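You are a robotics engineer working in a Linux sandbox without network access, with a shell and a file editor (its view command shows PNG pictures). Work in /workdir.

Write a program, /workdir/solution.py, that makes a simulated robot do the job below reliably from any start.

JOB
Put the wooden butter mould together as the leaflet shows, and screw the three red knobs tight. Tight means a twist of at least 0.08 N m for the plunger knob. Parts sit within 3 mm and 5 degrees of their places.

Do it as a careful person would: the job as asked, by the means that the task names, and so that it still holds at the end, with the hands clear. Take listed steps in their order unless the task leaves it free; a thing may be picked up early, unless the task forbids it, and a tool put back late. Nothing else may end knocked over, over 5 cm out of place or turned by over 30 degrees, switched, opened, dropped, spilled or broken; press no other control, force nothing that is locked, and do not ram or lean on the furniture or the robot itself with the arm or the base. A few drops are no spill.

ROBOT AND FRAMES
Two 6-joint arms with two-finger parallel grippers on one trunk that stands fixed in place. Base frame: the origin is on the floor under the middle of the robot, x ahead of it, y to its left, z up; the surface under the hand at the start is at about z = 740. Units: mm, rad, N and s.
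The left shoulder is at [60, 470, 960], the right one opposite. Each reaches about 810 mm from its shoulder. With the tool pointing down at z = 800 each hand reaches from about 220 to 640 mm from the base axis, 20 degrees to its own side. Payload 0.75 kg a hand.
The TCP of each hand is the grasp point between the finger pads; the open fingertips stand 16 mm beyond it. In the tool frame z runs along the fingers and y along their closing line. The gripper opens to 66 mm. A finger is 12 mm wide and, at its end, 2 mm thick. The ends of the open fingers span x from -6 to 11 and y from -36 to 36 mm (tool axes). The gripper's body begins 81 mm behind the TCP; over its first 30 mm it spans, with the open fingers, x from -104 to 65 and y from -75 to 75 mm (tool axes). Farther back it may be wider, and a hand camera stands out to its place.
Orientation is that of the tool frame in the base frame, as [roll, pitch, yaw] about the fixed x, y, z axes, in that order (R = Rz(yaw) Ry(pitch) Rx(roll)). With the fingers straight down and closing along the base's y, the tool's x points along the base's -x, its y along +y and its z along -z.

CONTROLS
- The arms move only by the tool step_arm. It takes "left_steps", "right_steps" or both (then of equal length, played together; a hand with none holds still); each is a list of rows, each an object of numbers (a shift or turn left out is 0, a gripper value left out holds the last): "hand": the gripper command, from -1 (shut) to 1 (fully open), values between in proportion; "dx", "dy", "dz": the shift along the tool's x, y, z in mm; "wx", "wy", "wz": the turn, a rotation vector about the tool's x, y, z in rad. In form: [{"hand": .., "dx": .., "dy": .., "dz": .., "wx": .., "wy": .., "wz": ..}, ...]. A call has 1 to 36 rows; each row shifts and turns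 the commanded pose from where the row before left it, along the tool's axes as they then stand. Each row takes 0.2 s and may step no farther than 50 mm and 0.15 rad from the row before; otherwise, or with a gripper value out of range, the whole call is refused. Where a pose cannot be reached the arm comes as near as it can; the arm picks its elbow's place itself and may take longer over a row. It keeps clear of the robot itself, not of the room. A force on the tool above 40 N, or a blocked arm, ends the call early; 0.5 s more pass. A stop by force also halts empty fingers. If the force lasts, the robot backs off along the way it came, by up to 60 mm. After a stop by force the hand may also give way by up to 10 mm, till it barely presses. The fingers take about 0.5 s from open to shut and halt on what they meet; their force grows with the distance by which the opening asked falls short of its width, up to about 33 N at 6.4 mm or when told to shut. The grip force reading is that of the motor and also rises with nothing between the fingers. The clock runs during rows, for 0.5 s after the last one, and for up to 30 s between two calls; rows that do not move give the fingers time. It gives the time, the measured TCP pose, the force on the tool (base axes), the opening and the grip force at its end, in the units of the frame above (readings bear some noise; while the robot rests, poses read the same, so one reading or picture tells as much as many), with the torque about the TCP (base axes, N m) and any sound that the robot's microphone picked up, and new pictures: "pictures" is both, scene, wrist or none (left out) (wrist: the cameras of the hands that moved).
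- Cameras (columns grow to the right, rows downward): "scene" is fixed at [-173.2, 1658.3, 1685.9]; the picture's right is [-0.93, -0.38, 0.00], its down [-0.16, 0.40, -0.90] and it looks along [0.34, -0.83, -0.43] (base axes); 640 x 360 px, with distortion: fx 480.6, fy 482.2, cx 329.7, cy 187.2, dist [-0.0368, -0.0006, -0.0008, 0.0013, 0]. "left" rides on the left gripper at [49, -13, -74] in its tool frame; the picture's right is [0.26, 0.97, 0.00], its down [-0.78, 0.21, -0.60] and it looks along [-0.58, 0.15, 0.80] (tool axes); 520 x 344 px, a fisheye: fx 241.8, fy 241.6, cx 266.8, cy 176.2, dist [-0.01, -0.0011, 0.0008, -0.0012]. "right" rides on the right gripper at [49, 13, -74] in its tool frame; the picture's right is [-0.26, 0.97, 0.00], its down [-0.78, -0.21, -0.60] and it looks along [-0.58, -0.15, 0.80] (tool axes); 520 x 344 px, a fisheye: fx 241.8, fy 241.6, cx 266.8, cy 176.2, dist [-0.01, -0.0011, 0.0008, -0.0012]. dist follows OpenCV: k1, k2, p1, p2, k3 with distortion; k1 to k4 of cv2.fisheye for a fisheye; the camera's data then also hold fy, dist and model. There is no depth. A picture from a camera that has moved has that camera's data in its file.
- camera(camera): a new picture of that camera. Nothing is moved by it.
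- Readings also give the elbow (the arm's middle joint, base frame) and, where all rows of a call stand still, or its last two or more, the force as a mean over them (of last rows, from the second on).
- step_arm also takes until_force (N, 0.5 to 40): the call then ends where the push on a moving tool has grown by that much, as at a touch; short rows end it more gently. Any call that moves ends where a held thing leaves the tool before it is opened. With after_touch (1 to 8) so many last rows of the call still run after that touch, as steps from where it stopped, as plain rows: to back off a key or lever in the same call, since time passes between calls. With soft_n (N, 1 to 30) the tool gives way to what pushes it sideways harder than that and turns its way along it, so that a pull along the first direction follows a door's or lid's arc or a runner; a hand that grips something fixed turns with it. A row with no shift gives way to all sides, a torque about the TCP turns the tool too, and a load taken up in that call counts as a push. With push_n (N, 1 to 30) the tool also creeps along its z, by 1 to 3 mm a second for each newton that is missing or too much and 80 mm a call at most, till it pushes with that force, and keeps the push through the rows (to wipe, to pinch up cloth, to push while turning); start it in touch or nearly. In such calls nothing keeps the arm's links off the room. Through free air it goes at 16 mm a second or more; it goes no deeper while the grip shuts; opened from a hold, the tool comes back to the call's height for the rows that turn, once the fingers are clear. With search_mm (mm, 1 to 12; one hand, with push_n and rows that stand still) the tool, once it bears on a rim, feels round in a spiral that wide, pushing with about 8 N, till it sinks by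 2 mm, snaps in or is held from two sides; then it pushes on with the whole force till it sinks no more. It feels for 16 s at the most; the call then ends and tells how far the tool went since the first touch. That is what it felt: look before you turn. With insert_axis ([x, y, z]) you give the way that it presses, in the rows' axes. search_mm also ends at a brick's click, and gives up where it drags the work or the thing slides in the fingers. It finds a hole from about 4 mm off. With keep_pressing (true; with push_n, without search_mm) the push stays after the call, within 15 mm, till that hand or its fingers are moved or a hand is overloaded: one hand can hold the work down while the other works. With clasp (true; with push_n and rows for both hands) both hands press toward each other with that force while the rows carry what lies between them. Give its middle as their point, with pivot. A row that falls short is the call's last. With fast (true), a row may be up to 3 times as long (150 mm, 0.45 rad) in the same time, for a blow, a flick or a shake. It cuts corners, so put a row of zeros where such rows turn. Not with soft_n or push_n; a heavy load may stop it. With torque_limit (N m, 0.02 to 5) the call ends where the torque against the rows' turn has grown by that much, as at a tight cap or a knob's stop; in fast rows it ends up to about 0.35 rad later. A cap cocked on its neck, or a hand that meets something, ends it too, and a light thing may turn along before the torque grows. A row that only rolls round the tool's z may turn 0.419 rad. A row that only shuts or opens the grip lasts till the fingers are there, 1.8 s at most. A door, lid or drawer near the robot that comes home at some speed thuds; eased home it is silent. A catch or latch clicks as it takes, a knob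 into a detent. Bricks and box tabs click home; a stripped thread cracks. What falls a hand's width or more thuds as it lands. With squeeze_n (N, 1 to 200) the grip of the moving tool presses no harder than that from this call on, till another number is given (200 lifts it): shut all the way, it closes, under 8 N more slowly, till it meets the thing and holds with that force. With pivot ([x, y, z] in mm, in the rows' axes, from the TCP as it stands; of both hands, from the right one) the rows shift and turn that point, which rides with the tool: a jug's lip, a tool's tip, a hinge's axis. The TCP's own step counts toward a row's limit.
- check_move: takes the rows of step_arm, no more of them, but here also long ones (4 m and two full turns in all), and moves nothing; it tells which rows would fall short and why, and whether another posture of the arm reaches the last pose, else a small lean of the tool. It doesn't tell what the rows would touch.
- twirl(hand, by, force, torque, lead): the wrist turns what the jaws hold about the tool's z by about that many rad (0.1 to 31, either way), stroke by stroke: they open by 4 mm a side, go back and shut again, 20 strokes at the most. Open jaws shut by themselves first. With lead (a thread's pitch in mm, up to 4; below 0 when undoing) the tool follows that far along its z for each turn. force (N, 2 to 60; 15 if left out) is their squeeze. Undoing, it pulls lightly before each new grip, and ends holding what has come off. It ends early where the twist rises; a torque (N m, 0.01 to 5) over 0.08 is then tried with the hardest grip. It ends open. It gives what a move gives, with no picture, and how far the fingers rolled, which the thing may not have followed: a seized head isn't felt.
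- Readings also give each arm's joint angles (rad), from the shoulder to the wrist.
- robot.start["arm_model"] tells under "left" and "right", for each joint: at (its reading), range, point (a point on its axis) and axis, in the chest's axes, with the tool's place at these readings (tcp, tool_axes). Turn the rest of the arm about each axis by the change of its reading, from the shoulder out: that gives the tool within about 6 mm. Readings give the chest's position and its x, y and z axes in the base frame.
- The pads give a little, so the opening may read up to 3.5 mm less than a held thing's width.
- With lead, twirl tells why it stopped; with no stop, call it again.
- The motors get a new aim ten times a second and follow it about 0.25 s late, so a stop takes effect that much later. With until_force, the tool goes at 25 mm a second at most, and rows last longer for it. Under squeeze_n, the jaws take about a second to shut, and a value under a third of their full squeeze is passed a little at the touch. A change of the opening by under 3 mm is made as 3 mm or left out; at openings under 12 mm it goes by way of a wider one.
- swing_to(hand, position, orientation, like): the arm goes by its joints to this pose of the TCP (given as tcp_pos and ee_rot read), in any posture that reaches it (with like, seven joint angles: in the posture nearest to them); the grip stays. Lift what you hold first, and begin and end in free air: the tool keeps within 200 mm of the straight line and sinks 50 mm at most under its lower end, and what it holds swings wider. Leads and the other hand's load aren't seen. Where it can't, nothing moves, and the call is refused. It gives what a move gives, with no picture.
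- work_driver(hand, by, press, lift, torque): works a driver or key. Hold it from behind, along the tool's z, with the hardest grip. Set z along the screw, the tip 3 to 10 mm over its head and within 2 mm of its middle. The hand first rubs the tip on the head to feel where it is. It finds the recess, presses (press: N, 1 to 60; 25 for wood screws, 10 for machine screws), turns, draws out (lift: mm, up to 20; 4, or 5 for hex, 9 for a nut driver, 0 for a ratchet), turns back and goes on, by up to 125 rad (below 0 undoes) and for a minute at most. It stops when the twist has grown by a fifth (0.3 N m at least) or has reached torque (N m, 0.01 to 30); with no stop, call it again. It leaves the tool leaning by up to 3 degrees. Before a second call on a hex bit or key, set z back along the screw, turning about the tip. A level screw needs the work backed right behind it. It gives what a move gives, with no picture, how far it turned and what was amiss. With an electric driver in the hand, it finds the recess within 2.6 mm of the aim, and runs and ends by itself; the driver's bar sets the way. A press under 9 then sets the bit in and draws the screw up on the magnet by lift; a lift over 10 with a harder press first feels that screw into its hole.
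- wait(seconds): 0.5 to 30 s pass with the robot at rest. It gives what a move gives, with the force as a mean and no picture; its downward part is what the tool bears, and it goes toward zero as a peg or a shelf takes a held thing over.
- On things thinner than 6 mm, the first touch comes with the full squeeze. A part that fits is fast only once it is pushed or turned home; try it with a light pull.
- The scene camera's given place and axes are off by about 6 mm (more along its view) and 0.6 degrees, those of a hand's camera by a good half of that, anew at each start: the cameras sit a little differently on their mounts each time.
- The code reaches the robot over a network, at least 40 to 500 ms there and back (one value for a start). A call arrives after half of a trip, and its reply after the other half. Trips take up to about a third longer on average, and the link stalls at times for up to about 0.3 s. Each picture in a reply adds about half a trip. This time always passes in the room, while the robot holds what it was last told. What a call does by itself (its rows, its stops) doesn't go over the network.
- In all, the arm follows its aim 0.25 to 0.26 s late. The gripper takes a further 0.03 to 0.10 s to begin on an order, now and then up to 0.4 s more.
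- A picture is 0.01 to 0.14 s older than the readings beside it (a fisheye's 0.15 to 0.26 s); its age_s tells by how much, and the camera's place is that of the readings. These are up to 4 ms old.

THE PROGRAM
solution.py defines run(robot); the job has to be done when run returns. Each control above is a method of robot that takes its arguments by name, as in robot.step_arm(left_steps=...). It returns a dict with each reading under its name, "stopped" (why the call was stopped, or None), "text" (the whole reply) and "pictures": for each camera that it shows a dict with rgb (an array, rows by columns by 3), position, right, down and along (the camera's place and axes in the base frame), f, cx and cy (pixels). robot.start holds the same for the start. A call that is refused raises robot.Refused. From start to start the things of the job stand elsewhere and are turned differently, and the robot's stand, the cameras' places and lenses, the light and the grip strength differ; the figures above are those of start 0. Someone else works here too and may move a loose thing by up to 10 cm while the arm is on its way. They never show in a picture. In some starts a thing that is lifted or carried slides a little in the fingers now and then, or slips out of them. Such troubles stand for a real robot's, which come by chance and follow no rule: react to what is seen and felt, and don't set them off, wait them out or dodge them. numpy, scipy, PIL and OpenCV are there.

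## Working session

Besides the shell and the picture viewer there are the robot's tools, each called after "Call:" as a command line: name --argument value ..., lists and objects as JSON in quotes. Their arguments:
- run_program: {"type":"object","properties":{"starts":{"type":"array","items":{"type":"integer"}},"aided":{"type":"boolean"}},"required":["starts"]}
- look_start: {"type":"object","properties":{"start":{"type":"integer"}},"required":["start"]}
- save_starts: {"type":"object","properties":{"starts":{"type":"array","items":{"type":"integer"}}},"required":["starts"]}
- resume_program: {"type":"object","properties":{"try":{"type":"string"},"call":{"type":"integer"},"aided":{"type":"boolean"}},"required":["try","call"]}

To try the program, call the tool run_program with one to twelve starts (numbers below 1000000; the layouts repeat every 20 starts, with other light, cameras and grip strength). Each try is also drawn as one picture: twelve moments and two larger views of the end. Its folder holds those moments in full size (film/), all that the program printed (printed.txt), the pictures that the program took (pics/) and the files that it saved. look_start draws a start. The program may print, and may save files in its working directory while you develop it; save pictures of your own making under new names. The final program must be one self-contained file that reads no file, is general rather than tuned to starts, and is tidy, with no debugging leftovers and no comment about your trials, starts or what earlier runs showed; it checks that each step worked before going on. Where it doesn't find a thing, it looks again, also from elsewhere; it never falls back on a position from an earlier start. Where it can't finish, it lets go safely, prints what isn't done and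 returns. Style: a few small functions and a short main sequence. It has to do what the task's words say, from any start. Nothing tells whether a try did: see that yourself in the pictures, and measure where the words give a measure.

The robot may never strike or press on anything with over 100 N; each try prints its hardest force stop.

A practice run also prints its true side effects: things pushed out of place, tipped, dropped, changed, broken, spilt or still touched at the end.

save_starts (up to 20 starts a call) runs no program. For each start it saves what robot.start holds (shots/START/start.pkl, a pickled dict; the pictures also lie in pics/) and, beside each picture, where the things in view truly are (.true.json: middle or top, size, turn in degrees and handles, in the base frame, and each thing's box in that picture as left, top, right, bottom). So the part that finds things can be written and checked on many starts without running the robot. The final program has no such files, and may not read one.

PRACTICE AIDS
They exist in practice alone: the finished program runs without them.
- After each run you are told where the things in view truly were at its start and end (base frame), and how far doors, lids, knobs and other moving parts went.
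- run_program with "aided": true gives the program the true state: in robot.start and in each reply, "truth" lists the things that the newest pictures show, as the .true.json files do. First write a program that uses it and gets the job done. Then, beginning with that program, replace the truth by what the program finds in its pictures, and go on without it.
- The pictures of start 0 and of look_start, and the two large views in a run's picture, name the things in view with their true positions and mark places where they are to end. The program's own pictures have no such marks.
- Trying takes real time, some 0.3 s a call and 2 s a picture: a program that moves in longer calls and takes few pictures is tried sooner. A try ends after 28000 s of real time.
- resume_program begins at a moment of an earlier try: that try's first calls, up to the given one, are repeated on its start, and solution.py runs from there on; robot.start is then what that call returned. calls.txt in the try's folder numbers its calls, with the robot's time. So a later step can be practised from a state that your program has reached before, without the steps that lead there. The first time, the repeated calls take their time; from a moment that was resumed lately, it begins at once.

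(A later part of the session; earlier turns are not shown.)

```bash
cd /workdir; cat src/p3_arm.py src/p6_plan.py
```

```text
# ---------------------------------------------------------------------------------------------
# The arms

UPPER_ARM, ELBOW_SET = np.hypot(300, 59.55), np.arctan2(59.55, 300)
FOREARM, HAND, STRETCH, SHOULDER_END = 300.0, 199.85, 597.0, 1.215
STICKY = np.array([False, True, True, False, False, False])


def forward(joints):
    """The tool's pose, from the shoulder."""
    upper = turn(Z, joints[0]) @ turn(Y, joints[1])
    fore = upper @ turn(Y, joints[2])
    tool = fore @ turn(Z, joints[3]) @ turn(Y, joints[4]) @ turn(Z, joints[5])
    return pose((upper @ turn(Y, ELBOW_SET) * UPPER_ARM + fore * FOREARM + tool * HAND) @ Z, tool)


def inverse(tool):
    """The joint angles for tool poses given from the shoulder."""
    x, y, z = (tool[..., :3, 3] - tool[..., :3, 2] * HAND).T
    cosine = (x * x + y * y + z * z - UPPER_ARM ** 2 - FOREARM ** 2) / (2 * UPPER_ARM * FOREARM)
    bend, swing = np.arccos(np.clip(cosine, -1, 1)), np.arctan2(y, x)
    pitch = np.arctan2(np.hypot(x, y), z) - np.arctan2(FOREARM * np.sin(bend), UPPER_ARM + FOREARM * np.cos(bend))
    wrist = turn(Y, -pitch - bend) @ turn(Z, -swing) @ tool[..., :3, :3]
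    return np.stack([swing, pitch - ELBOW_SET, bend + ELBOW_SET, np.arctan2(wrist[..., 1, 2], wrist[..., 0, 2]),
                     np.arccos(np.clip(wrist[..., 2, 2], -1, 1)), np.arctan2(wrist[..., 2, 1], -wrist[..., 2, 0])], -1)


def lead_for(joints, heading):
    """What the joints have to be told beyond their goal to overcome weight and friction."""
    load = (np.sin(joints[1] + ELBOW_SET) + np.sin(joints[1] + joints[2])) / 2
    return (heading * (2, 10 + 12 * load, 9, 2, 3, 5) - (0, 25 * load, 6, 0, 0, 0)) / 1000


def tool_at(x, y, z, yaw=0.0, lean_x=0.0, lean_y=0.0):
    """A tool pointing down, turned by yaw and then leant about a level axis."""
    return pose((x, y, z), turn((lean_x, lean_y, 0)) @ turn(Z, yaw) @ turn(Y, np.pi))


class Arm:
    """One arm with its gripper and camera. Its poses are true ones, not the motors' readings."""

    # The errors: of the shoulder's pose, of each joint, of the camera's mount, and passing play.
    SPREAD = np.r_[3, 3, 6, [0.008] * 3, [0.025] * 6, [3.5] * 3, [0.005] * 3, [0.4] * 3, [0.0025] * 3]

    def __init__(self, robot, name, side):
        self.robot, self.name, self.side = robot, name, side
        self.shoulder = at(60, 470 * side, 960)
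        self.errors = np.zeros(len(self.SPREAD))
        self.note(robot.start)
        self.lose_aim()
        picture = robot.start["pictures"][name]
        axes = Rotation.from_matrix(np.transpose([picture[key] for key in ("right", "down", "along")]))
        self.mount = inv(self.reading) @ pose(picture["position"], axes.as_matrix())

    def note(self, reply):
        self.angles = list(map(float, reply[self.name + "_joint angles"]))
        self.joints = np.delete(self.angles, 2) * (-self.side, 1, 1, -self.side, 1, -self.side)
        self.reading = self.shoulder @ forward(self.joints)
        self.opening = reply[self.name + "_opening"]
        self.bearing, self.twist = reply[self.name + "_ft_force"][2], reply[self.name + "_ft_torque"][2]
        return reply

    def correct(self, step):
        self.errors = self.errors + step

    def tool_for(self, joints, errors):
        return moved(moved(self.shoulder, errors[:6]) @ forward(joints + errors[6:12]), errors[18:])

    def camera_for(self, joints, errors):
        return self.tool_for(joints, errors) @ moved(self.mount, errors[12:18])

    def joints_for(self, tool):
        shoulder = moved(self.shoulder, self.errors[:6])
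        return inverse(inv(shoulder) @ moved(tool, -self.errors[18:])) - self.errors[6:12]

    @property
    def tool(self):
        return self.tool_for(self.joints, self.errors)

    def wrist(self, tool):
        return tool[..., :3, 3] - tool[..., :3, 2] * HAND - self.shoulder[:3, 3] - self.errors[:3]

    def line_to(self, place):
        """The direction from the shoulder to a place."""
        x, y = place[:2, 3] - self.shoulder[:2, 3]
        return np.arctan2(y, x)

    def leeway(self, tools):
        """How far the poses keep off the joints' limits and a straight elbow or wrist: 0 is barely, 1 is amply."""
        _, shoulder, elbow, twist, bend, roll = self.joints_for(tools).T
        return np.min([(STRETCH + 0.1 - norm(self.wrist(tools), axis=-1)) / 6, (SHOULDER_END - shoulder) / 0.03,
                       (2.67 - elbow) / 0.02, (1.9 - abs(twist)) / 0.2, (bend - 0.12) / 0.18, (2.1 - bend) / 0.1,
                       (2.98 - abs(roll)) / 0.25], 0)

    def stance(self, tool):
        """The arguments of tool_at for this pose, with the yaw that the wrist's roll allows."""
        lean = unit(np.cross(-Z, tool[:3, 2])) * tilt(tool)
        ahead, wrist = -turn(-lean) @ tool[:3, 0], self.wrist(tool)
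        yaw = np.unwrap([np.arctan2(wrist[1], wrist[0]), np.arctan2(ahead[1], ahead[0])])[1]
        return np.r_[tool[:3, 3], yaw, lean[:2]]

    def drawn_in(self, tool):
        """The pose, brought toward the shoulder as far as the arm's length asks."""
        x, y, z = self.wrist(tool)
        excess = max(0, 1 - np.sqrt(STRETCH ** 2 - z * z) / np.hypot(x, y))
        return at(-x * excess, -y * excess) @ tool

    def can_lift(self, tool):
        return self.leeway(self.drawn_in(at(z=110) @ tool)) > 0

    def path(self, corners, stride=32):
        """Poses one row apart, from the first corner through the others."""
        stances, poses = [self.stance(corner) for corner in corners], []
        for start, end in zip(stances, stances[1:]):
            change = end - start
            count = int(max(norm(change[:3]) / stride, (abs(change[3]) + norm(change[4:])) / 0.11)) + 1
            poses += [self.drawn_in(tool_at(*(start + change * (i + 1) / count))) for i in range(count)]
        return np.array(poses)

    def call(self, control, **arguments):
        try:
            return self.note(getattr(self.robot, control)(**arguments))
        except self.robot.Refused as refusal:
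            self.lose_aim()
            raise Mishap(f"the {self.name} arm refused a move") from refusal

    def lose_aim(self):
        self.aim, self.heading = self.reading, np.zeros(6)

    def send(self, rows, **options):
        for first in range(0, len(rows), 36):
            reply = self.call("step_arm", **{self.name + "_steps": rows[first:first + 36]}, **options)
            if reason := reply["stopped"] or "out of reach" in reply["text"] and "out of reach":
                self.lose_aim()
                if "torque grew" not in reason:
                    raise Mishap(f"the {self.name} arm stopped ({reason})")
        return reply

    def drive(self, aims, stride=48):
        """Give the joints these aims, one after the other."""
        rows = []
        for joints in aims:
            joints[1] = min(joints[1], SHOULDER_END)
            step = gap(self.aim, self.shoulder @ forward(joints))
            count = int(max(norm(step[:3]) / stride, norm(step[3:]) / 0.145)) + 1
            for _ in range(count):
                own = (step / count).reshape(2, 3) @ self.aim[:3, :3]
                rows.append(dict(zip(("dx", "dy", "dz", "wx", "wy", "wz"), own.ravel().tolist())))
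                self.aim = moved(self.aim, step / count)
        self.send(rows)

    def follow(self, poses):
        """Go through the poses, taking up the shoulder's friction wherever it has to turn back."""
        postures, aims = [self.joints, *self.joints_for(poses)], []
        for last, joints in zip(postures, postures[1:]):
            before, self.heading = self.heading, np.where(abs(joints - last) > 0.002, np.sign(joints - last), self.heading)
            if self.heading[1] != before[1]:
                aims.append(last + lead_for(last, self.heading))
            aims.append(joints + lead_for(joints, self.heading))
        self.drive(aims)

    def creep(self, tip, step, way):
        """Move a frame on the tool by a short step. Shoulder and elbow only turn as they would along the way."""
        heading = np.sign(self.joints_for(at(*way) @ self.tool) - self.joints)
        kept = inverse(inv(self.shoulder) @ self.aim) - self.joints
        lead = np.where(STICKY & (heading != self.heading), lead_for(self.joints, heading), kept)
        nudged = np.array([self.tool_for(self.joints + nudge, self.errors) for nudge in 1e-6 * np.eye(6)])
        weights = np.diag([1, 1, 1, 60, 60, 60.0])
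        weights[:3, :3] -= 0.6 * np.outer(way, way)
        bounds = [np.where(STICKY & (heading == -sign), 0, sign) for sign in (-1, 1)]
        change = lsq_linear(weights @ gap(self.tool @ tip, nudged @ tip).T / 1e-6, weights @ step, bounds, "bvls").x
        self.heading = heading
        self.drive([self.joints + lead + change], stride=9)

    def rise(self, height):
        self.follow(self.path([self.tool, at(z=height) @ self.tool], 14))

    def relax(self, keep=0.0):
        """Stop pressing on whatever the tool touches, or keep only this share of the push."""
        self.heading = np.zeros(6)
        easy = self.joints + lead_for(self.joints, self.heading)
        self.drive([easy + keep * (inverse(inv(self.shoulder) @ self.aim) - easy)])

    def renew_aim(self):
        """In free air, give the motors a known aim; stops and long runs of rows leave it uncertain."""
        self.aim = self.shoulder @ forward(self.joints + lead_for(self.joints, self.heading))
        angles = Rotation.from_matrix(self.aim[:3, :3]).as_euler("xyz")
        with suppress(Mishap):
            self.call("swing_to", hand=self.name, position=self.aim[:3, 3].tolist(), orientation=angles.tolist(),
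                      like=self.angles)

    def open_to(self, opening):
        self.send([{"hand": opening / 33 - 1}, {"dz": 0.0}])

    def shut_on(self, width, squeeze=200):
        """Shut the fingers. Tells whether they met a thing of this width."""
        self.send([{"hand": -1.0}, {"dz": 0.0}], squeeze_n=squeeze)
        return -4.5 < self.opening - width < 2.5

    def roll(self, angle, **options):
        """Roll the wrist to this angle. Tells whether a rising twist stopped it."""
        change = angle - self.joints[5]
        count = int(abs(change) / 0.3) + 1
        self.aim = self.aim @ at(yaw=change)
        return bool(self.send([{"wz": float(change / count)}] * count, **options)["stopped"])

    def mean_twist(self, count):
        """The torque about the vertical, as the mean of so many readings."""
        return np.mean([self.send([{"dz": 0.0}])[self.name + "_ft_torque"][2] for _ in range(count)])

    def picture(self):
        return self.send([{"dz": 0.0}], pictures="wrist")["pictures"][self.name]


# ---------------------------------------------------------------------------------------------
# Planning

# A grip is the tool's pose from the thing.
Hold = namedtuple("Hold", "arm grip pinch cost")
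Move = namedtuple("Move", "arm thing grip pinch goal")
HOVER, MOST_LEAN = 42.0, 1.06
SMALL = ("knob", "plunger")


def clearance(points, things):
    """The least distance from the points to the things."""
    points, least = points.reshape(-1, 3), 100.0
    for thing in things:
        local = apply(inv(thing.pose), points)
        local = local[(abs(local) < thing.extent + least).all(1), None]
        least = np.maximum(thing.boxes[:, 0] - local, local - thing.boxes[:, 1]).max(2).min(initial=least)
    return least


def room(half, places, other):
    """The gap on the table between a thing with these half sizes, at each of the places, and another thing."""
    corners = apply(other.pose, grid(*np.transpose([other.extent * (-1, -1, 0), other.extent])))
    hull = corners[cv2.convexHull(np.float32(corners[:, :2]), returnPoints=False).ravel()]
    outline = np.vstack([np.linspace(a, b, int(norm(b - a) / 20) + 2) for a, b in zip(hull, np.roll(hull, 1, 0))])
    back, least = inv(places)[..., :2, :], np.inf
    for x, y, _ in outline:
        beyond = abs(back[..., 0] * x + back[..., 1] * y + back[..., 3]) - half[:2]
        least = np.minimum(least, np.maximum(beyond[..., 0], beyond[..., 1]))
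    return least


def span(arm, places):
    """The level distance from the arm's shoulder."""
    return norm(places[..., :2, 3] - arm.shoulder[:2, 3], axis=-1)


def grasps(thing, lifts):
    """All tool poses that would pinch the thing where it lies, with their pinches."""
    for pinch, sign in product(thing.shape.pinches, (1, -1)):
        across = sign * thing.pose[:3, :3] @ pinch.axis
        along = unit(np.cross(Z, across))
        if pinch.lifts == lifts and abs(across[2]) < 0.85:
            frame = pose(apply(thing.pose, pinch.point)[0], np.c_[along, across, np.cross(along, across)])
            tools = frame @ pose(rotation=turn(Y, np.arange(-12, 13) * np.pi / 36)) @ inv(pose(pinch.spot))
            tips = np.vstack([finger_points(pinch.opening, side, [15]) for side in (1, -1)])
            tools = at(z=np.maximum(0, TABLE + 2.5 - apply(tools, tips)[..., 2].min(1))) @ tools
            for tool in tools[(tilt(tools) < MOST_LEAN) & off_table(tools, pinch)]:
                yield tool, pinch


def off_table(tools, pinch):
    """Whether the fingertips stay above the table, and the hand's body well above it."""
    points = hand_points(pinch.opening)
    points = points[ConvexHull(points).vertices]
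    return (tools[..., 2, :3] @ points.T + 0.06 * points[:, 2]).min(-1) + tools[..., 2, 3] > TABLE


def grasp_cost(scene, arm, thing, tool, pinch):
    """How awkward it is for a hand to get to a pinch; infinite if it cannot."""
    way = np.array([tool, tool @ at(z=-HOVER), at(z=25) @ tool])
    leeway = arm.leeway(way)
    if min(leeway - (0.25, 0, 0)) < 0 or not arm.can_lift(tool):
        return np.inf
    points = apply(way[:2], hand_points(pinch.opening))
    if clearance(points, [thing]) < 1 or (space := clearance(points, scene.obstacles(thing))) < 3:
        return np.inf
    return pinch.cost + 2 / space + max(0, 1 - min(leeway)) + tilt(tool) + 0.04 * abs(arm.joints_for(tool)[5])


def holds_on(scene, thing, lifts=True):
    """The ways in which a thing is held or can be taken."""
    if thing.hand:
        return [Hold(thing.hand, inv(thing.local), thing.pinch, 0)]
    return [Hold(arm, inv(thing.pose) @ tool, pinch, cost) for tool, pinch in grasps(thing, lifts) for arm in scene.arms
            if (cost := grasp_cost(scene, arm, thing, tool, pinch)) < np.inf]


def plan(scene, thing, holds, goals, costs, lean=MOST_LEAN, above=20):
    """The cheapest move that puts a thing at one of the goals with one of the holds, or None."""
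    table = np.full((len(holds), len(goals)), np.inf)
    for row, (arm, grip, pinch, effort) in zip(table, holds):
        level = tilt(goals @ grip) < lean
        if len(tools := goals[level] @ grip):
            effort = effort + tilt(tools) + 0.06 * abs(arm.joints_for(tools)[:, 5])
            row[level] = np.where((arm.leeway(tools) > 1) & off_table(tools, pinch), costs[level] + effort, np.inf)
    for index in np.argsort(table, axis=None)[:min(300, np.isfinite(table).sum())]:
        (arm, grip, pinch, _), goal = holds[index // len(goals)], goals[index % len(goals)]
        if (arm.leeway(at(z=above) @ goal @ grip) > 0.5 and arm.can_lift(goal @ grip)
                and clearance(apply(goal @ grip, hand_points(pinch.opening)), scene.obstacles(thing)) > 2.5):
            return Move(arm, thing, grip, pinch, goal)
    return None


def free_spots(scene, thing, arms, avoid=()):
    """Free places for an upright thing, and their costs, which are low within easy reach of one of the arms."""
    x, y, yaw = grid(range(260, 640, 30), range(-480, 560, 30), np.arange(12) * np.pi / 6).T
    places = at(x, y, TABLE, yaw)
    remote = np.min([abs(span(arm, places) - 440) - 100 for arm in arms], 0).clip(0)
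    space = np.min([room(thing.extent, places, other) for other in scene.obstacles(thing) + list(avoid)], 0)
    costs = norm(places[:, :2, 3] - thing.pose[:2, 3], axis=1) / 500 + (50 - space).clip(0) / 50 + remote / 30
    free = (space > 22) & (remote < 150)
    return places[free], costs[free]


def plan_aside(scene, thing, arms, avoid=()):
    """A move that leaves a thing on a free spot, upright or so that it rocks upright, or None."""
    holds, (places, costs) = holds_on(scene, thing), free_spots(scene, thing, arms, avoid)
    rocking = [places @ tipped(thing, X * thing.shape.rocks) @ alike for alike in symmetries(thing.shape)]
    moves = (plan(scene, thing, holds, goals, costs) for goals in (places, *rocking))
    return next(filter(None, moves), None)


def stands_up(scene, thing, place):
    """Whether a hand could stand a thing up if it lay at this place."""
    kept, thing.local = thing.local, place
    move = plan_aside(scene, thing, scene.arms)
    thing.local = kept
    return bool(move)


def lay_downs(scene, thing):
    """Moves that lay a thing down on a free spot, if need be by letting it topple, each with how it then lies."""
    holds, (places, costs) = holds_on(scene, thing), free_spots(scene, thing, scene.arms)
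    for place, rest in product(places[np.argsort(costs + RANDOM.random(len(costs)))[:40]], thing.shape.rests):
        poses = place @ np.array([tipped(thing, rest * (share, 1, 1)) for share in (1, 1.2, 1.45)])
        goals = (poses[:, None] @ symmetries(thing.shape)).reshape(-1, 4, 4)
        if clearance(thing.points(poses), scene.obstacles(thing)) > 12:
            if move := plan(scene, thing, holds, goals, np.arange(len(goals)) // thing.shape.symmetry):
                yield move, poses[0]


def plan_turn_over(scene, thing):
    """A move that lays a thing where a hand can stand it up next, or at least anew; None if there is none."""
    move = None
    for move, place in islice(lay_downs(scene, thing), 30):
        if stands_up(scene, thing, place):
            break
    return move


def slide_route(scene, thing, awkwardness):
    """The poses through which to slide a thing to a less awkward place, round whatever cannot be put aside."""
    shifts, yaws = np.arange(-24, 25) * 12, np.arange(-12, 13) * 0.08
    places = moved(thing.pose, grid(shifts, shifts, [0], [0], [0], yaws)).reshape(len(shifts), len(shifts), -1, 4, 4)
    toll = np.ones(places.shape[:3])
    for other in scene.obstacles(thing):
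        if not other.support:
            squeeze = np.clip(1 - room(thing.extent, places, other) / 20, 0, 1)
            toll += 1.5 * squeeze if other.name in SMALL else 2000 * squeeze ** 5
    cost = awkwardness(places) + 4 * toll + 12 * abs(yaws)
    steps = norm(grid(*[(-1, 0, 1)] * 3), axis=1).reshape(3, 3, 3) / 2
    for _ in range(60):
        cost = np.minimum(cost, grey_erosion(cost, structure=-steps, mode="nearest") + toll / 2)
    cost, route = np.pad(cost, 1, constant_values=np.inf), [np.array(toll.shape) // 2]
    while True:
        around = cost[tuple(slice(i, i + 3) for i in route[-1])] + steps
        if around.min() + toll[tuple(route[-1])] / 2 > around[1, 1, 1] + 1e-6:
            return places[tuple(np.transpose(route))]
        route.append(route[-1] + np.unravel_index(around.argmin(), around.shape) - 1)
```

```bash
cd /workdir; cat src/p7_act.py src/p8_job.py
```

```text
# ---------------------------------------------------------------------------------------------
# Moving and looking

# The left hand's stops on its tour of the table, as arguments of tool_at; the right hand mirrors them.
TOUR = [(290, 60, 980, 0, 0, 0), (450, 60, 930, -0.2, -0.15, -0.15), (300, 170, 940, 1.0, 0, 0),
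        (330, 330, 950, -1.6, -0.2, 0), (550, 250, 930, -2.1, 0, 0), (560, 400, 940, -0.1, 0, -0.2),
        (520, 560, 980, -1.2, 0.2, 0), (290, 440, 970, -0.1, 0, 0.15)]
PARK = (380, 520, 1020, 0, 0, 0)


def own_side(arm, stance):
    return tool_at(*np.multiply(stance, (1, arm.side, 1, arm.side, arm.side, 1)))


def outline(scene, arm):
    """Points of a hand and its load, in the tool frame."""
    load = [apply(thing.local, some(thing.shape.edges, 150)[:, 0]) for thing in scene.things if thing.hand is arm]
    return np.vstack([hand_points(arm.opening), *load])


def has_room(scene, arm, tools):
    return arm.leeway(tools).min() > -0.25 and clearance(apply(tools, outline(scene, arm)), scene.obstacles()) > 18


def crossing(scene, arm, goal):
    """The corners of the lowest way from above the hand to above the goal that clears all that may stand on the table."""
    def lifted(tool):
        return at(z=max(0, level - apply(tool, outline(scene, arm))[:, 2].min())) @ tool

    upright = [arm.drawn_in(tool_at(*arm.stance(tool)[:4])) for tool in (arm.tool, goal)]
    for level, between in product(TABLE + np.arange(100, 280, 15), ([], upright)):
        corners = [lifted(tool) for tool in (arm.tool, *between, at(z=15) @ goal)]
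        if has_room(scene, arm, arm.path([corners[0], *corners], 12)):
            return corners
    raise Mishap(f"the {arm.name} hand has no free way")


def travel(scene, arm, goal):
    """Up, across and down to the goal, once the other hand is out of the way."""
    for other in scene.arms:
        if other is not arm and other is scene.working:
            travel(scene, other, own_side(other, PARK))
    scene.working = arm
    corners = crossing(scene, arm, goal)
    if (height := corners[0][2, 3] - arm.tool[2, 3]) > 1:
        arm.rise(height)
    for way in arm.path(corners), arm.path([corners[-1], goal], 20):
        arm.renew_aim()
        arm.follow(way)


def tour(scene):
    views = []
    for arm in scene.arms:
        for stance in TOUR:
            travel(scene, arm, own_side(arm, stance))
            views.append(View(arm, arm.picture()))
    return views


def look(scene, arm):
    """Take a picture, and note which things have plainly left their places."""
    view = View(arm, arm.picture()).sort_colours(scene.table_colour[arm])
    scene.open_view(view)
    for thing in scene.things:
        if not thing.hand and norm(thing.pose[:3, 3] - view.camera[:3, 3]) < 420:
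            samples = colour_samples(view, thing, scene.things)
            thing.lost |= len(samples) > max(40, len(thing.shape.edges) / 8) and samples.mean() < 0.2
    return view


def viewpoint(scene, place, bearing):
    """An arm and a tool pose that show the place between the open fingers, from this bearing off the arm's line."""
    for distance, lean, arm in product((230, 300, 380), (0, 0.3, 0.6), sorted(scene.arms, key=lambda arm: span(arm, place))):
        tool = (at(*place[:2, 3], TABLE + 25, arm.line_to(place)) @ tool_at(0, 0, 0, bearing, lean_y=-lean)
                @ at(*-apply(arm.mount, distance * unit(np.array([0, -0.2, 1])))[0]))
        if tool[2, 3] > TABLE + 120 and arm.leeway(tool) > 1 and clearance(apply(tool, hand_points(66)), scene.obstacles()) > 20:
            return arm, tool
    return None


def look_around(scene, place):
    views = []
    for arm, tool in filter(None, [viewpoint(scene, place, bearing + RANDOM.uniform(-0.15, 0.15)) for bearing in (-1.8, 0, 1.8)]):
        arm.open_to(66)
        travel(scene, arm, tool)
        views.append(look(scene, arm))
    return views


def locate(scene, thing):
    """Find a thing again, around its last place or else on the whole table."""
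    place, views = thing.pose, []
    for attempt in range(4):
        views += look_around(scene, place)
        if identify(scene, views, thing):
            return
        if attempt % 2 == 0:
            views = [view.sort_colours(scene.table_colour[view.arm]) for view in tour(scene)]
        place = guesses(scene, views, scene.group(thing), anyhow=False)[0][0]
    raise Unfinished(f"the {thing.name} cannot be found")


def find_lost(scene):
    for thing in scene.things:
        if thing.lost:
            locate(scene, thing)


def check_standing(scene, view, thing, spreads=(2, 7)):
    """Measure a thing anew, along with all that stands with it. Tells whether it, or much of what it bears, was seen."""
    group = scene.group(thing.support or thing)
    for spread in spreads:
        scene.loosen(group, flat(spread, spread / max(60, group[0].extent[0])))
        for part in group[1:]:
            scene.pin(part, max(1, spread / 3))
        seen = [part for part in group if scene.measure(view, part)]
        if thing in seen or sum(part.support is thing for part in seen) > max(2, len(group) / 2):
            return True
    return False


def check_held(scene, view, thing):
    """Measure how a thing sits in the fingers, where it may have slid or turned. Tells whether it was seen."""
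    for spread in ([0.3, 0.1, 1.2, 0.003, 0.4 / thing.extent[0], 0.005], [6, 1.2, 6, 0.03, 0.16, 0.05]):
        scene.loosen([thing], np.array(spread), 8 * Z)
        if scene.measure(view, thing):
            return True
    return False


# ---------------------------------------------------------------------------------------------
# Handling

def ease(arm, tip, goal, way, size, entry, press=6.5, slack=1.2):
    """Ease a frame on the tool along a way to its goal, or until it bears on something. Gives how far short it is.

    Close to the entry, so far short of the goal, it only goes on while a thing of this size is within slack of the line.
    """
    for count in range(80):
        step = gap(arm.tool @ tip, goal)
        short = step[:3] @ way
        if short < 0.7 or arm.bearing > press and count:
            break
        step[:3] -= short * way
        step[abs(step) < np.r_[0.2, 0.2, 0.2, np.array([1.8, 1.8, 0.8]) / (size + 45)]] = 0
        astray = norm(step * (1, 1, 1, 0, 0, size)) - slack - 0.01 * count
        if -2 < short - entry < 4:
            stride = 0.2 if astray > 0 else 2
        else:
            stride = 2 if astray > 1.2 else np.clip(abs(short - entry) / 2, 2, 7)
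        step[:3] += min(stride, short) * way
        arm.creep(tip, step, way)
    return short


def take(scene, move):
    """Look at the thing from just above, then pinch it."""
    arm, thing, grip, pinch, _ = move
    arm.open_to(pinch.opening)
    travel(scene, arm, thing.pose @ grip @ at(z=-HOVER))
    if not check_standing(scene, look(scene, arm), thing):
        thing.lost = True
        raise Mishap(f"the {thing.name} is not where it was")
    ease(arm, pose(), thing.pose @ grip, (thing.pose @ grip)[:3, 2], 20, entry=8, press=8)
    meant, found = inv(grip), inv(arm.tool) @ thing.pose
    if not arm.shut_on(pinch.width):
        thing.lost = True
        arm.open_to(pinch.opening)
        arm.rise(HOVER)
        raise Mishap(f"the fingers missed the {thing.name}")
    thing.local = moved(pose(), gap(pose(), found @ grip) * (1, 0, 1, 0, 1, 0)) @ meant
    thing.hand, thing.pinch, thing.support = arm, pinch, None
    scene.forget(scene.rows[thing], np.zeros(6))
    scene.loosen([thing], np.array([0.6, 0.4, 0.5, 0.01, 0.006, 0.02]), 8 * Z)


def release(scene, thing):
    """Open the fingers a little and lift them clear."""
    arm = thing.hand
    thing.local, thing.hand, thing.lost = thing.pose, None, True
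    scene.forget(scene.rows[thing], [1, 1, 1, 0.02, 0.02, 0.02])
    arm.open_to(thing.pinch.opening)
    arm.rise(max(HOVER, TABLE + 130 - arm.tool[2, 3]))
    arm.open_to(66)


def settle(scene, thing):
    """Take a thing to stand upright on the table."""
    x, y, _ = thing.pose[:3, 3]
    thing.local = at(x, y, TABLE, np.arctan2(thing.pose[1, 0], thing.pose[0, 0]))
    scene.forget(scene.rows[thing], flat(0.7, 0.01))


def lower(thing, goal, entry=0, press=6.5, slack=1.2):
    return ease(thing.hand, thing.local, goal, -Z, thing.extent[0], entry, press, slack)


def set_down(scene, move):
    """Put the held thing on the table. Where it is not sure to stand as meant, it has to be looked for."""
    arm, thing = move.arm, move.thing
    travel(scene, arm, at(z=20) @ move.goal @ inv(thing.local))
    seen = check_held(scene, look(scene, arm), thing)
    lower(thing, at(z=-2) @ move.goal, press=5.5, slack=4)
    release(scene, thing)
    if seen and thing.upright:
        settle(scene, thing)
        thing.lost = tilt(arm.tool) < 0.3 and not check_standing(scene, look(scene, arm), thing)


def carry(scene, move):
    """Take a thing to another place on the table, if there is a move for that. Tells whether there is."""
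    if move:
        take(scene, move)
        set_down(scene, move)
    return bool(move)


def slide(scene, thing, awkwardness):
    """Draw a thing over the table to a less awkward place, or first clear its way. Tells whether anything was done."""
    route = slide_route(scene, thing, awkwardness)
    for other in scene.named(*SMALL):
        gaps = room(thing.extent, route, other)
        if other is not thing and not other.support and min(gaps) < min(10, gaps[0] - 2):
            trail = [Thing(thing.name, place) for place in route]
            return carry(scene, plan_aside(scene, other, scene.arms[other.name == "knob":], trail))
    move = len(route) > 1 and plan(scene, thing, holds_on(scene, thing, False), route[1:], -0.2 * np.arange(len(route) - 1))
    if move:
        take(scene, move)
        route = route[:abs(route - move.goal).sum((1, 2)).argmin() + 1]
        for last, place in [*zip(route, route[1:]), route[-2:]]:
            move.arm.creep(pose(), gap(move.arm.tool, place @ inv(thing.local)), unit(gap(last @ move.grip, place @ move.grip)[:3]))
        release(scene, thing)
        settle(scene, thing)
    return bool(move)


# ---------------------------------------------------------------------------------------------
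# The job

# Where each part goes on the base, how high above that it hovers and first meets others, which parts guide it,
# by what share it hovers nearer the base's middle, and how far the hand may lean.
Seat = namedtuple("Seat", "kind place hover entry guides_x guides_y inset lean", defaults=((), (), 0, 0.45))
CROSSPIECES = ("divider", "end")
LEAFLET = ([Seat("side", at(0, y, 16), 24, 7) for y in (-31, 31)]
           + [Seat("divider", at(x, 0, 23, np.pi / 2), 62, 27, ["side"], ["side"]) for x in (-31, 31)]
           + [Seat("end", at(x, 0, 23, np.pi / 2), 62, 27, ["side"], ["side"]) for x in (-93, 93)]
           + [Seat("plunger", at(x, 0, 23), 70, 49, CROSSPIECES, ["side"], 0.14) for x in (-62, 62, 0)]
           + [Seat("yoke", at(0, 0, 86), 40, 18, ["end"], ["end"])]
           + [Seat("knob", at(x, 0, 102), 26, 14, ["yoke"], ["yoke"], lean=0.05) for x in (-62, 62, 0)])
STROKE, TIGHT = 2.85, 0.17


def seat_poses(scene, seat):
    """The poses that a part may take between its neighbours as they really stand."""
    base, shift = scene.base, np.zeros(3)
    for axis, kinds in enumerate((seat.guides_x, seat.guides_y)):
        guides = sorted([thing for thing in scene.named(*kinds) if thing.support is base],
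                        key=lambda thing: norm(thing.place[:2, 3] - seat.place[:2, 3]))[:2]
        for guide in guides:
            shift[axis] += (inv(base.pose) @ guide.pose @ inv(guide.place) @ seat.place - seat.place)[axis, 3] / len(guides)
    return base.pose @ at(*shift) @ seat.place @ symmetries(SHAPES[seat.kind])


def nearest(poses, target):
    return poses[norm(gap(target, poses)[:, 3:], axis=1).argmin()]


def sits(scene, thing, seat, proud=0):
    """Whether no corner of a thing is farther from where it belongs than can be told from a picture."""
    miss = gap(nearest(seat_poses(scene, seat), thing.pose), thing.pose)
    height = abs(miss[2]) + norm(miss[3:5] @ thing.pose[:2, 1::-1] * thing.extent[:2])
    return norm(miss[:2]) < 5 and height < 4.8 + proud and norm(miss[3:5]) < max(0.12, 4.5 / thing.extent[0])


def check_mould(scene, view):
    if not check_standing(scene, view, scene.base, (0.8, 2.5, 7)):
        scene.base.lost = True
        raise Mishap("the mould is not where it was")


def check_both(scene, thing):
    """Measure a held part and the mould in one picture."""
    view = look(scene, thing.hand)
    if not check_held(scene, view, thing):
        raise Mishap(f"the {thing.name} is not seen in the fingers")
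    check_mould(scene, view)


def check_placed(scene, arm, thing):
    """Measure the mould and a part that has been left on it. Tells whether the part was seen."""
    thing.lost, view = True, look(scene, arm)
    check_mould(scene, view)
    thing.lost = not scene.measure(view, thing)
    return not thing.lost


def bring_over(scene, move, seat):
    """Hold the part just above where it enters, and give its goal. A long one first makes a detour to see the base's end."""
    def goal():
        return nearest(seat_poses(scene, seat), move.goal)

    def hover():
        return at(*seat.inset * (scene.base.pose - goal())[:2, 3], seat.hover) @ goal() @ inv(thing.local)

    arm, thing = move.arm, move.thing
    aside = arm.drawn_in(at(*110 * hover()[:2, 0], max(0, 100 - seat.place[2, 3] - seat.hover)) @ hover())
    if thing.extent[0] > 100 and has_room(scene, arm, aside):
        travel(scene, arm, aside)
        check_both(scene, thing)
    travel(scene, arm, hover())
    check_both(scene, thing)
    tool = goal() @ inv(thing.local)
    if tilt(tool) > seat.lean + 0.07 or arm.leeway(tool) < -0.2:
        raise Mishap(f"the {thing.name} sits askew in the fingers")
    return goal()


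def goes_home(part, goal, seat, attempt):
    return lower(part, goal, seat.entry, min(7 + attempt, 11), 0.5) < min(0.4 * seat.entry, 4.5) + 0.3 * attempt


def takes_thread(knob, goal, seat, attempt):
    """Whether a knob, pressed lightly onto its stud, resists a turn back. If so, it gets its first turn."""
    arm = knob.hand
    if lower(knob, goal, seat.entry, 5.5, 0.5) > 11.5:
        return False
    arm.relax(0.5)
    if caught := arm.roll(arm.joints[5] - 1.2, torque_limit=0.07):
        arm.relax()
        arm.roll(STROKE, torque_limit=0.15)
        knob.local = inv(arm.tool) @ at(z=7) @ goal
    return caught


def insert(scene, move, seat):
    """Lower a part into its seat. Where it catches, lift it and try again a little to one side."""
    thing, enters = move.thing, takes_thread if seat.kind == "knob" else goes_home
    for attempt in range(10 if seat.kind == "knob" else 5):
        aside = 0.6 * np.sqrt(max(0, attempt - 1)) * turn(Z, 2.4 * attempt) @ X
        if enters(thing, at(*aside) @ bring_over(scene, move, seat), seat, attempt):
            return release(scene, thing)
        scene.loosen([thing], np.array([0.4, 0.1, 1, 0.005, 1.2 / thing.extent[0], 0.005]), 8 * Z)
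    scene.base.lost = True
    raise Mishap(f"the {thing.name} does not go in")


def pinch_knob(arm, knob, squeeze):
    if not arm.shut_on(knob.pinch.width, squeeze):
        arm.open_to(66)
        arm.rise(HOVER)
        raise Mishap("the fingers missed the knob")


def run_down(arm, knob, tool):
    """Turn a knob with a light grip, stroke by stroke, while the hand keeps its place. Tells whether it came to its stop."""
    ease(arm, pose(), tool, -Z, 20, entry=7, slack=0.7)
    arm.relax()
    for _ in range(8):
        if norm(gap(arm.tool, tool)[:3] * (1, 1, 0.5)) > 3:
            break
        arm.roll(-STROKE)
        pinch_knob(arm, knob, 18)
        stopped = arm.roll(STROKE, torque_limit=0.1)
        arm.open_to(knob.pinch.opening)
        if stopped:
            return True
    return False


def tighten(arm, knob, tool):
    """Turn a knob on in small steps. Tells whether its twist, beyond the wrist's friction, rose to a tight one."""
    arm.roll(0)
    ease(arm, pose(), tool, -Z, 20, entry=2, slack=0.7)
    arm.relax()
    arm.roll(arm.joints[5] + 0.05)
    enough = max(0.01, arm.mean_twist(8)) + TIGHT
    pinch_knob(arm, knob, 200)
    for _ in range(100):
        arm.roll(arm.joints[5] + 0.012)
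        if tight := arm.twist > enough and arm.mean_twist(4) > enough:
            break
    arm.open_to(knob.pinch.opening)
    return tight


def screw_down(scene, knob, seat):
    """Run a knob down with the hand on its axis, then tighten it with the middle of the pads. Tells whether it is tight."""
    def round_knob():
        return tool_at(*knob.middle[:2], TABLE + seat.place[2, 3] + 21, arm.line_to(knob.pose))

    arm, knob.pinch = min(scene.arms, key=lambda arm: span(arm, knob.pose)), knob.shape.pinches[0]
    arm.open_to(knob.pinch.opening)
    travel(scene, arm, at(z=HOVER) @ round_knob())
    if not check_placed(scene, arm, knob):
        return False
    knob.lost = True
    tight = run_down(arm, knob, round_knob()) and tighten(arm, knob, round_knob() @ at(-3, 0, 3.5))
    arm.rise(HOVER)
    knob.local = seat_poses(scene, seat)[0]
    scene.forget(scene.rows[knob], [1.5, 1.5, 4, 0, 0, 0])
    return check_placed(scene, arm, knob) and tight and sits(scene, knob, seat)


def plan_seat(scene, thing, holds, seat):
    """A move that seats a part with one of its best pinches, or None."""
    goals, firm = seat_poses(scene, seat), [hold for hold in holds if hold.pinch.cost < 0.3]
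    return plan(scene, thing, firm, goals, np.zeros(len(goals)), seat.lean, seat.hover)


def serves(scene, arm, seat):
    """Whether an arm could fill a seat if it held the part."""
    model = Thing(seat.kind, at(z=TABLE))
    holds = [Hold(arm, inv(model.pose) @ tool, pinch, 0) for tool, pinch in grasps(model, True)]
    return bool(plan_seat(scene, model, holds, seat))


def prepare(scene, parts, seat):
    """Do something toward a hand being able to seat one of the parts. Tells whether there was anything to do."""
    arms = [arm for arm in scene.arms if serves(scene, arm, seat)]
    if not arms:
        return clear_round(scene, scene.base)
    return (any(carry(scene, plan_aside(scene, thing, arms)) for thing in parts)
            or any(shift(scene, thing) or clear_round(scene, thing) for thing in parts))


def advance(scene, seat):
    """Do the next thing toward filling a seat. Tells whether it is filled."""
    screwed = seat.kind == "knob"
    parts = sorted([thing for thing in scene.named(seat.kind) if thing.support is not scene.base],
                   key=lambda thing: (not thing.pinch, min(span(arm, thing.pose) for arm in scene.arms)))
    for thing in parts:
        if sits(scene, thing, seat, 9 * screwed):
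            if filled := not screwed or screw_down(scene, thing, seat):
                thing.support = scene.base
                thing.place = nearest(seat.place @ symmetries(thing.shape), inv(scene.base.pose) @ thing.pose)
            return filled
    for thing in parts:
        if move := plan_seat(scene, thing, holds_on(scene, thing), seat):
            take(scene, move)
            insert(scene, move, seat)
            check_placed(scene, move.arm, thing)
            return False
    if not prepare(scene, parts, seat):
        raise Unfinished(f"no hand can bring the {seat.kind} to its place")
    return False


def part_awkwardness(scene, thing, places):
    """How far a part is out of easy reach, and how much other things crowd the fingers at its middle."""
    space = np.min([room((25, 55), places, other) for other in scene.obstacles(thing)], 0)
    return 2 * np.maximum(0, np.min([span(arm, places) for arm in scene.arms], 0) - 570) + 2 * np.maximum(0, -space)


def shift(scene, thing):
    """Slide or turn over a part that no hand can stand elsewhere. Tells whether one could."""
    if thing.upright:
        return slide(scene, thing, partial(part_awkwardness, scene, thing))
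    return carry(scene, plan_turn_over(scene, thing))


def clear_round(scene, thing):
    """Take away one of the loose parts that crowd a thing. Tells whether a hand could."""
    crowd = [other for other in scene.things if other is not thing and not other.support
             and clearance(thing.points(thing.pose), [other]) < 45]
    return any(carry(scene, plan_aside(scene, other, scene.arms, [other]) or plan_turn_over(scene, other))
               for other in crowd)


def base_awkwardness(scene, places):
    """How far the right hand is from reaching all studs from straight above, and the left from the grooves."""
    left, right = scene.arms
    studs = np.maximum(span(right, places @ at(62)), span(right, places @ at(-62)))
    return 2 * np.maximum(0, studs - 560) + 0.5 * np.maximum(0, span(left, places) - 575)


def draw_base_near(scene):
    """Do the next thing toward having the base within reach. Tells whether it is."""
    return base_awkwardness(scene, scene.base.pose) < 20 or not slide(scene, scene.base, partial(base_awkwardness, scene))


def free_hands(scene):
    """After a mishap: put down what is still held, and note what has fallen from the fingers."""
    for thing in [thing for thing in scene.things if thing.hand]:
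        carried = thing.pinch.lifts and thing.hand.opening > thing.pinch.width - 5
        if move := carried and plan_aside(scene, thing, [thing.hand]):
            set_down(scene, move)
            continue
        if carried:
            lower(thing, at(z=TABLE - thing.pose[2, 3]) @ thing.pose, slack=4)
        release(scene, thing)


def persist(scene, step):
    """Repeat a step until it tells that it is done, setting right whatever goes wrong in between."""
    for _ in range(16):
        try:
            free_hands(scene)
            find_lost(scene)
            if step(scene):
                return
        except Mishap as mishap:
            print(f"Trying again: {mishap}.")
    raise Unfinished("a step failed too often")


def survey(scene):
    map_table(scene, tour(scene))
    return True


def withdraw(scene):
    travel(scene, scene.working, own_side(scene.working, PARK))
    return True


def run(robot):
    scene = Scene(robot)
    for arm in scene.arms:
        find_camera(scene, arm, robot.start["pictures"][arm.name])
    steps = [("find the parts", survey), ("draw the base near", draw_base_near)]
    steps += [(f"fit the next {seat.kind}", partial(advance, seat=seat)) for seat in LEAFLET]
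    try:
        while steps:
            persist(scene, steps[0][1])
            steps.pop(0)
        print("The mould is together and its knobs are tight.")
    except Unfinished as reason:
        print(f"Stopped, as {reason}. Not done: {', '.join(name for name, _ in steps)}.")
    with suppress(Mishap):
        free_hands(scene)
        withdraw(scene)
```

```bash
cd /workdir; ls dev; cat dev/hooks.py; cat dev/dv.py dev/i1.py dev/k8.py dev/ov.sh
```

```text
__pycache__
a1.py
a2.py
a3.py
basic.py
bund.py
c1.pkl
c1.py
c2.pkl
c2.py
c3.py
ca.pkl
cb.pkl
col.pkl
col.py
d1.py
d2.py
dry.py
dv.py
e.sh
ed.py
ev.sh
f1.py
f2.py
f3.py
f4.py
fake.py
fing.pkl
fk.sh
fr.pkl
fr1.py
fr2.py
fr3.py
fr4.py
fr5.py
h1.py
h2.py
h3.py
h4.py
h5.py
hooks.py
i1.py
i2.py
i3.py
j1.py
k1.py
k5.py
k6.py
k7.py
k8.py
kin0.py
l1.py
l2.py
lay.png
lay.py
leaf0.pkl
leaf10.pkl
leaf11.pkl
leaf12.pkl
leaf13.pkl
leaf2.pkl
leaf3.pkl
leaf4.pkl
leaf5.pkl
leaf6.pkl
leaf7.pkl
leaf8.pkl
m.png
mc.py
mcw.py
mcx.py
mont.py
mounts.pkl
o1.py
o2.py
old4.py
ov.sh
p8.py
p9.py
prog.py
q1.py
q2.py
q3.py
q4.py
q5.py
q6.py
replay.txt
rp.py
s1.py
s2.py
s3.py
scenes.png
sol021.py
t0.py
t1.py
th.py
tr.sh
truth0.pkl
truth10.pkl
truth11.pkl
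truth12.pkl
truth2.pkl
truth3.pkl
truth4.pkl
truth5.pkl
truth6.pkl
truth8.pkl
tt.py
vis0.py
vis1.py
w1.py
w2.py
w3.py
x1.py


# ---- development hooks (never part of the final program)
import pickle as _pk, time as _tm, traceback as _tb, sys as _sys
np.set_printoptions(precision=2, suppress=True, linewidth=200)
_F = None
def _say(*a):
    if _F: print(f"[{len(_R.log)-1} t{_R.time:.0f}]", *a, file=_F, flush=True)
class _Rec:
    def __init__(s, robot):
        s.r = robot; s.start = robot.start; s.Refused = robot.Refused; s.time = 0; s.truth = []; s.old = []
        s.log = [('start', {}, s.start)]
        if robot.start['time'] > 0: _resume(s, open('/workdir/dev/replay.txt').read().strip())
    def __getattr__(s, name):
        def call(**kw):
            r = getattr(s.r, name)(**kw)
            s.log.append((name, kw, r)); s.time = r.get('time', s.time); s.last = r
            if r.get('truth'): s.truth = r['truth']
            odd = [l for l in r['text'].split('\n') if l and not l.startswith(('stops so', 'time', 'left_', 'right_', 'chest', 'head')) and 'joints allow' not in l]
            if odd and not kw.get('pictures') or r['stopped']: _say('   TEXT', name, r['stopped'], odd)
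            return r
        return call
def _resume(rec, f):
    class U(_pk.Unpickler):
        def persistent_load(s, n): return rec if n == 'robot' else globals()[n]
    scene = U(open(f, 'rb')).load()[0]; rec.log *= int(f.split('snap_')[1][:4]) + 1; g = globals()
    for t in scene.things + scene.fixtures:
        n = Thing(t.name, t.local); t.__dict__ = {**n.__dict__, **t.__dict__, 'shape': n.shape, 'boxes': n.boxes, 'extent': n.extent}
    Scene.__init__ = lambda s, robot: s.__dict__.update(scene.__dict__)
    g['find_camera'] = g['survey'] = lambda *a: True; rec.start = {**rec.start, 'pictures': dict(left=0, right=0)}
    if n := sum(t.support is scene.base for t in scene.things): g['draw_base_near'] = g['survey']; g['_SKIP'] = n; del LEAFLET[:n]
_SKIP = 0
def _deg(g): return g * [1, 1, 1, 57.3, 57.3, 57.3]
def _wrap(name, before=None, after=None):
    f = globals()[name]
    def g(*a, **k):
        if before: _say(name, before(*a, **k))
        r = f(*a, **k)
        if after: after(r, *a, **k)
        return r
    globals()[name] = g
_q = [None]
def _overlay(scene, view):
    im = cv2.resize(np.asarray(view.lens['rgb'])[..., ::-1], None, fx=2, fy=2, interpolation=cv2.INTER_CUBIC)
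    for t in scene.things:
        for x, y in (view.pixels(apply(t.pose, visible_edges(view, t, scene.things)[:, 0])) + .5) * 2 - .5: cv2.circle(im, (int(x * 8), int(y * 8)), 9, (0, 255, 0) if t.hand else (255, 255, 0), -1, cv2.LINE_AA, 3)
    im = im[::-1, ::-1].copy(); cv2.putText(im, str(len(_R.log) - 1), (10, 40), 0, 1.2, (255, 255, 255), 2); cv2.imwrite(f'ov_{len(_R.log)-1:04d}.jpg', im)
_measure = Scene.measure
def _m(scene, view, thing, *a, **k):
    _q[0] = None; p = thing.local; r = _measure(scene, view, thing, *a, **k)
    if _q[0] and scene.table_colour and len(scene.fixtures) > 1: _say('     m', thing.name, bool(r), np.array(_q[0]), _deg(gap(p, thing.local)))
    return r
Scene.measure = _m
_wrap('credible', after=lambda r, *a: _q.__setitem__(0, a))
_wrap('check_standing', after=lambda r, scene, view, *a: _overlay(scene, view))
_wrap('check_held', after=lambda r, scene, view, *a: _overlay(scene, view))
_wrap('look', after=lambda view, scene, arm: (_overlay(scene, view), _say('  look', arm.name, [t.name for t in scene.things if t.lost])))
_wrap('take', lambda s, m: (m.thing.name, m.arm.name, m.thing.pose[:3, 3], 'tilt', round(57.3 * tilt(m.thing.pose @ m.grip)), 'goal', m.goal[:3, 3]),
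      lambda r, s, m: _say('  took', m.arm.opening, _deg(gap(pose(), m.thing.local @ m.grip))))
_wrap('locate', lambda s, t: t.name, lambda r, s, t: _say('  located', t.name, _deg(gap(pose(), t.pose))))
_wrap('release', lambda s, t: t.name)
_wrap('sits', after=lambda r, s, t, seat, *a: norm(t.pose[:2, 3] - s.things[0].pose[:2, 3]) < 110 and _say('  sits', t.name, r, _deg(gap(seat.place, inv(s.named('base')[0].pose) @ t.pose)), _deg(gap(nearest(seat_poses(s, seat), t.pose), t.pose))))
_wrap('map_table', after=lambda r, s, v: _say('map', [(t.name, t.pose[:2, 3].round().tolist()) for t in s.things + s.fixtures if not t.support], 'lost', [t.name for t in s.things if t.lost]))
class _P(_pk.Pickler):
    def persistent_id(s, o): return o.__name__ if isinstance(o, type) and globals().get(o.__name__) is o and o.__module__ == Scene.__module__ else 'robot' if isinstance(o, _Rec) else None
View.__getstate__ = lambda v: {k: x for k, x in v.__dict__.items() if k in ('arm', 'joints', 'lens', 'free')}
def _snap(tag, *a):
    if _F: _P(open(f'snap_{len(_R.log)-1:04d}_{tag}.pkl', 'wb')).dump((*a, _R.truth))
_wrap('identify', lambda s, v, t: (_snap('id_' + t.name, s, v, t), t.name)[1], lambda r, s, v, t: _say('  identified', r))
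_wrap('advance', lambda s, seat: (_snap('adv', s, _SKIP + [x is seat for x in LEAFLET].index(True)), seat.kind)[1])
_wrap('tighten', after=lambda r, *a: _say('tight', r))
_tw = Arm.mean_twist
Arm.mean_twist = lambda arm, n: (lambda t: (_say('  twist', round(t, 3)), t)[1])(_tw(arm, n))
_ease, _creep, _cur = ease, Arm.creep, []
def ease(arm, tip, goal, *a, **k):
    _cur[:] = [tip, goal]; n = len(_R.log)
    try: r = _ease(arm, tip, goal, *a, **k); _say('  eased' if r < 2.2 else '  BLOCKED', round(r, 1), 'in', len(_R.log) - n, 'Fz', arm.bearing, _deg(gap(goal, arm.tool @ tip))); return r
    finally: _cur.clear()
def _f(arm, tip, step, way):
    goal = _cur[1] if _cur else moved(arm.tool @ tip, step); _creep(arm, tip, step, way)
    _say('       l', _deg(gap(goal, arm.tool @ tip)), 'Fz', arm.bearing, 'lead', (1e3 * (inverse(inv(arm.shoulder) @ arm.aim) - arm.joints)).round())
Arm.creep = _f
_take, _dropped = take, set()
def take(scene, move):
    import os
    _take(scene, move); k = int(os.getcwd().split('start')[-1]) if 'start' in os.getcwd() else 0
    if 900 <= k < 1000 and move.pinch.lifts and move.thing not in _dropped:
        _dropped.add(move.thing); h = np.random.default_rng(k + 1000 * len(_dropped)).uniform(55, 100); move.arm.rise(h); move.arm.open_to(min(66, move.pinch.width + 7)); move.arm.shut_on(0); move.arm.lose_aim(); raise Mishap(f'FORCED DROP {h:.0f}')
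_persist = persist
def persist(scene, step):
    n = len(_R.log)
    def limited(scene):
        if len(_R.log) > n + 550: raise Unfinished('DEV LIMIT')
        return step(scene)
    _persist(scene, limited)
_run = run
def run(robot):
    global _R, _F
    _R = _Rec(robot); _F = open('trace.txt', 'w'); t0 = _tm.process_time(); _say(__import__('os').getcwd())
    globals()['print'] = lambda *a, **k: __import__('builtins').print(*a, **k) if k else (_say('PRINT', *a), None)[1]
    try: _run(_R); _say('END')
    except Exception: _say(_tb.format_exc())
    finally: _say('cpu', _tm.process_time() - t0); _pk.dump(_R.log, open('log.pkl', 'wb'))
import os;os.environ['OMP_NUM_THREADS']=os.environ['OPENBLAS_NUM_THREADS']='1'
import prog,pickle,sys,time,glob
from prog import *
from mont import mont
np.set_printoptions(precision=2,suppress=True,linewidth=170)
NAME={'mould base':'base','mould side':'side','mould divider':'divider','mould end':'end','butter plunger':'plunger','mould yoke':'yoke','plunger knob':'knob','long draining rack':'long rack','short draining rack':'short rack'}
def draw(view,things,s=2,use=None):
    im=cv2.resize(np.asarray(view.lens['rgb'])[...,::-1],None,fx=s,fy=s,interpolation=cv2.INTER_CUBIC)
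    for t in use or things:
        for x,y in (view.pixels(apply(t.pose,visible_edges(view,t,things)[:,0]))+.5)*s-.5: cv2.circle(im,(int(x*8),int(y*8)),5,(255,255,0),-1,cv2.LINE_AA,3)
    return im
def err(t,truth):
    c=[u for u in truth if NAME.get(u['name'])==t.name]
    if not c:return np.full(3,np.nan)
    u=min(c,key=lambda u:norm(u['centre'][:2]-t.pose[:2,3]));p=360/t.shape.symmetry
    return np.r_[t.pose[:2,3]-u['centre'][:2],0 if t.name=='knob' else (np.degrees(np.arctan2(t.pose[1,0],t.pose[0,0]))-u['yaw']+p/2)%p-p/2]

def snap(f):
    class U(pickle.Unpickler):
        def persistent_load(s,n): return getattr(prog,n,None)
    a=U(open(f,'rb')).load();s=a[0]
    for t in s.things+s.fixtures:
        n=Thing(t.name,t.local);t.__dict__={**n.__dict__,**t.__dict__,'shape':n.shape,'boxes':n.boxes,'extent':n.extent}
    for v in a[1] if isinstance(a[1],list) else []:
        d=dict(v.__dict__);v.__init__(v.arm,v.lens);v.__dict__.update(d);v.sort_colours(s.table_colour[v.arm])
    return a
def where(t,truth):
    c=apply(t.pose,t.extent*(0,0,.5))[0];u=min([u for u in truth if NAME.get(u['name'])==t.name],key=lambda u:norm(u['centre']-c))
    return f"err {c-u['centre']} tilt {np.degrees(np.arccos(t.pose[2,2])):.0f}/{u['tilt']} yaw {np.degrees(np.arctan2(t.pose[1,0],t.pose[0,0])):.0f}/{u['yaw']} at {u['centre']}"
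"identify offline on snapshots"
from dv import *
ims=[]
for f in sys.argv[1:]:
    s,v,t,tr=snap(f);t0=time.time();r=identify(s,v,t)
    print(f[-32:],r,round(time.time()-t0),where(t,tr),flush=True);ims+=[draw(w,s.things,1,[t]) for w in v[-3:]]
mont(ims,'m.png',3,1,True)
from dv import *
ims=[]
for f in sys.argv[1:]:
    s,v,t,tr=snap(f); run,n=f.split('/')[-2],int(f.split('snap_')[1][:4])
    L=pickle.load(open(f'/workdir/runs/{run}/log.pkl','rb'))
    T=[u for i in range(n-20,n+15) for u in L[i][2].get('truth',[]) if 'knob' in u['name'] and u['tilt']>20]
    c=np.array(T[0]['centre'])
    j=next(i for i in range(n+1,n+200) if L[i][1].get('pictures') and norm(np.array(L[i][2]['right_tcp_pos'])-c)<70); a=s.arms[1]; a.note(L[j][2]); v=v[-3:]+[View(a,L[j][2]['pictures']['right'])]
    for w in v:
        p=w.pixels(c)[0]; r=int(28*240/norm(c-w.camera[:3,3]))
        ims.append(cv2.resize(cv2.getRectSubPix(np.asarray(w.lens['rgb'])[...,::-1].copy(),(2*r,2*r),tuple(map(float,p))),(240,240),interpolation=cv2.INTER_CUBIC))
mont(ims,'m.png',4,1,False)
#!/bin/bash
# ov.sh run starts... : short overview
r=$1; shift
for k in "$@"; do echo "== $k"; grep -E 'PRINT|Traceback|Error|tight False' runs/${r}_start$k/trace.txt | grep -v 'FORCED' | sed -E 's/ t[0-9]+\] PRINT/]/; s/Trying again: //; s/\(stopped in row [0-9]+ \(.* hand\)//; s/; the commanded.*//; s/Not done.*//' | cut -c1-110 | head -${N:-25} | tr '\n' ' '; echo; done
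```

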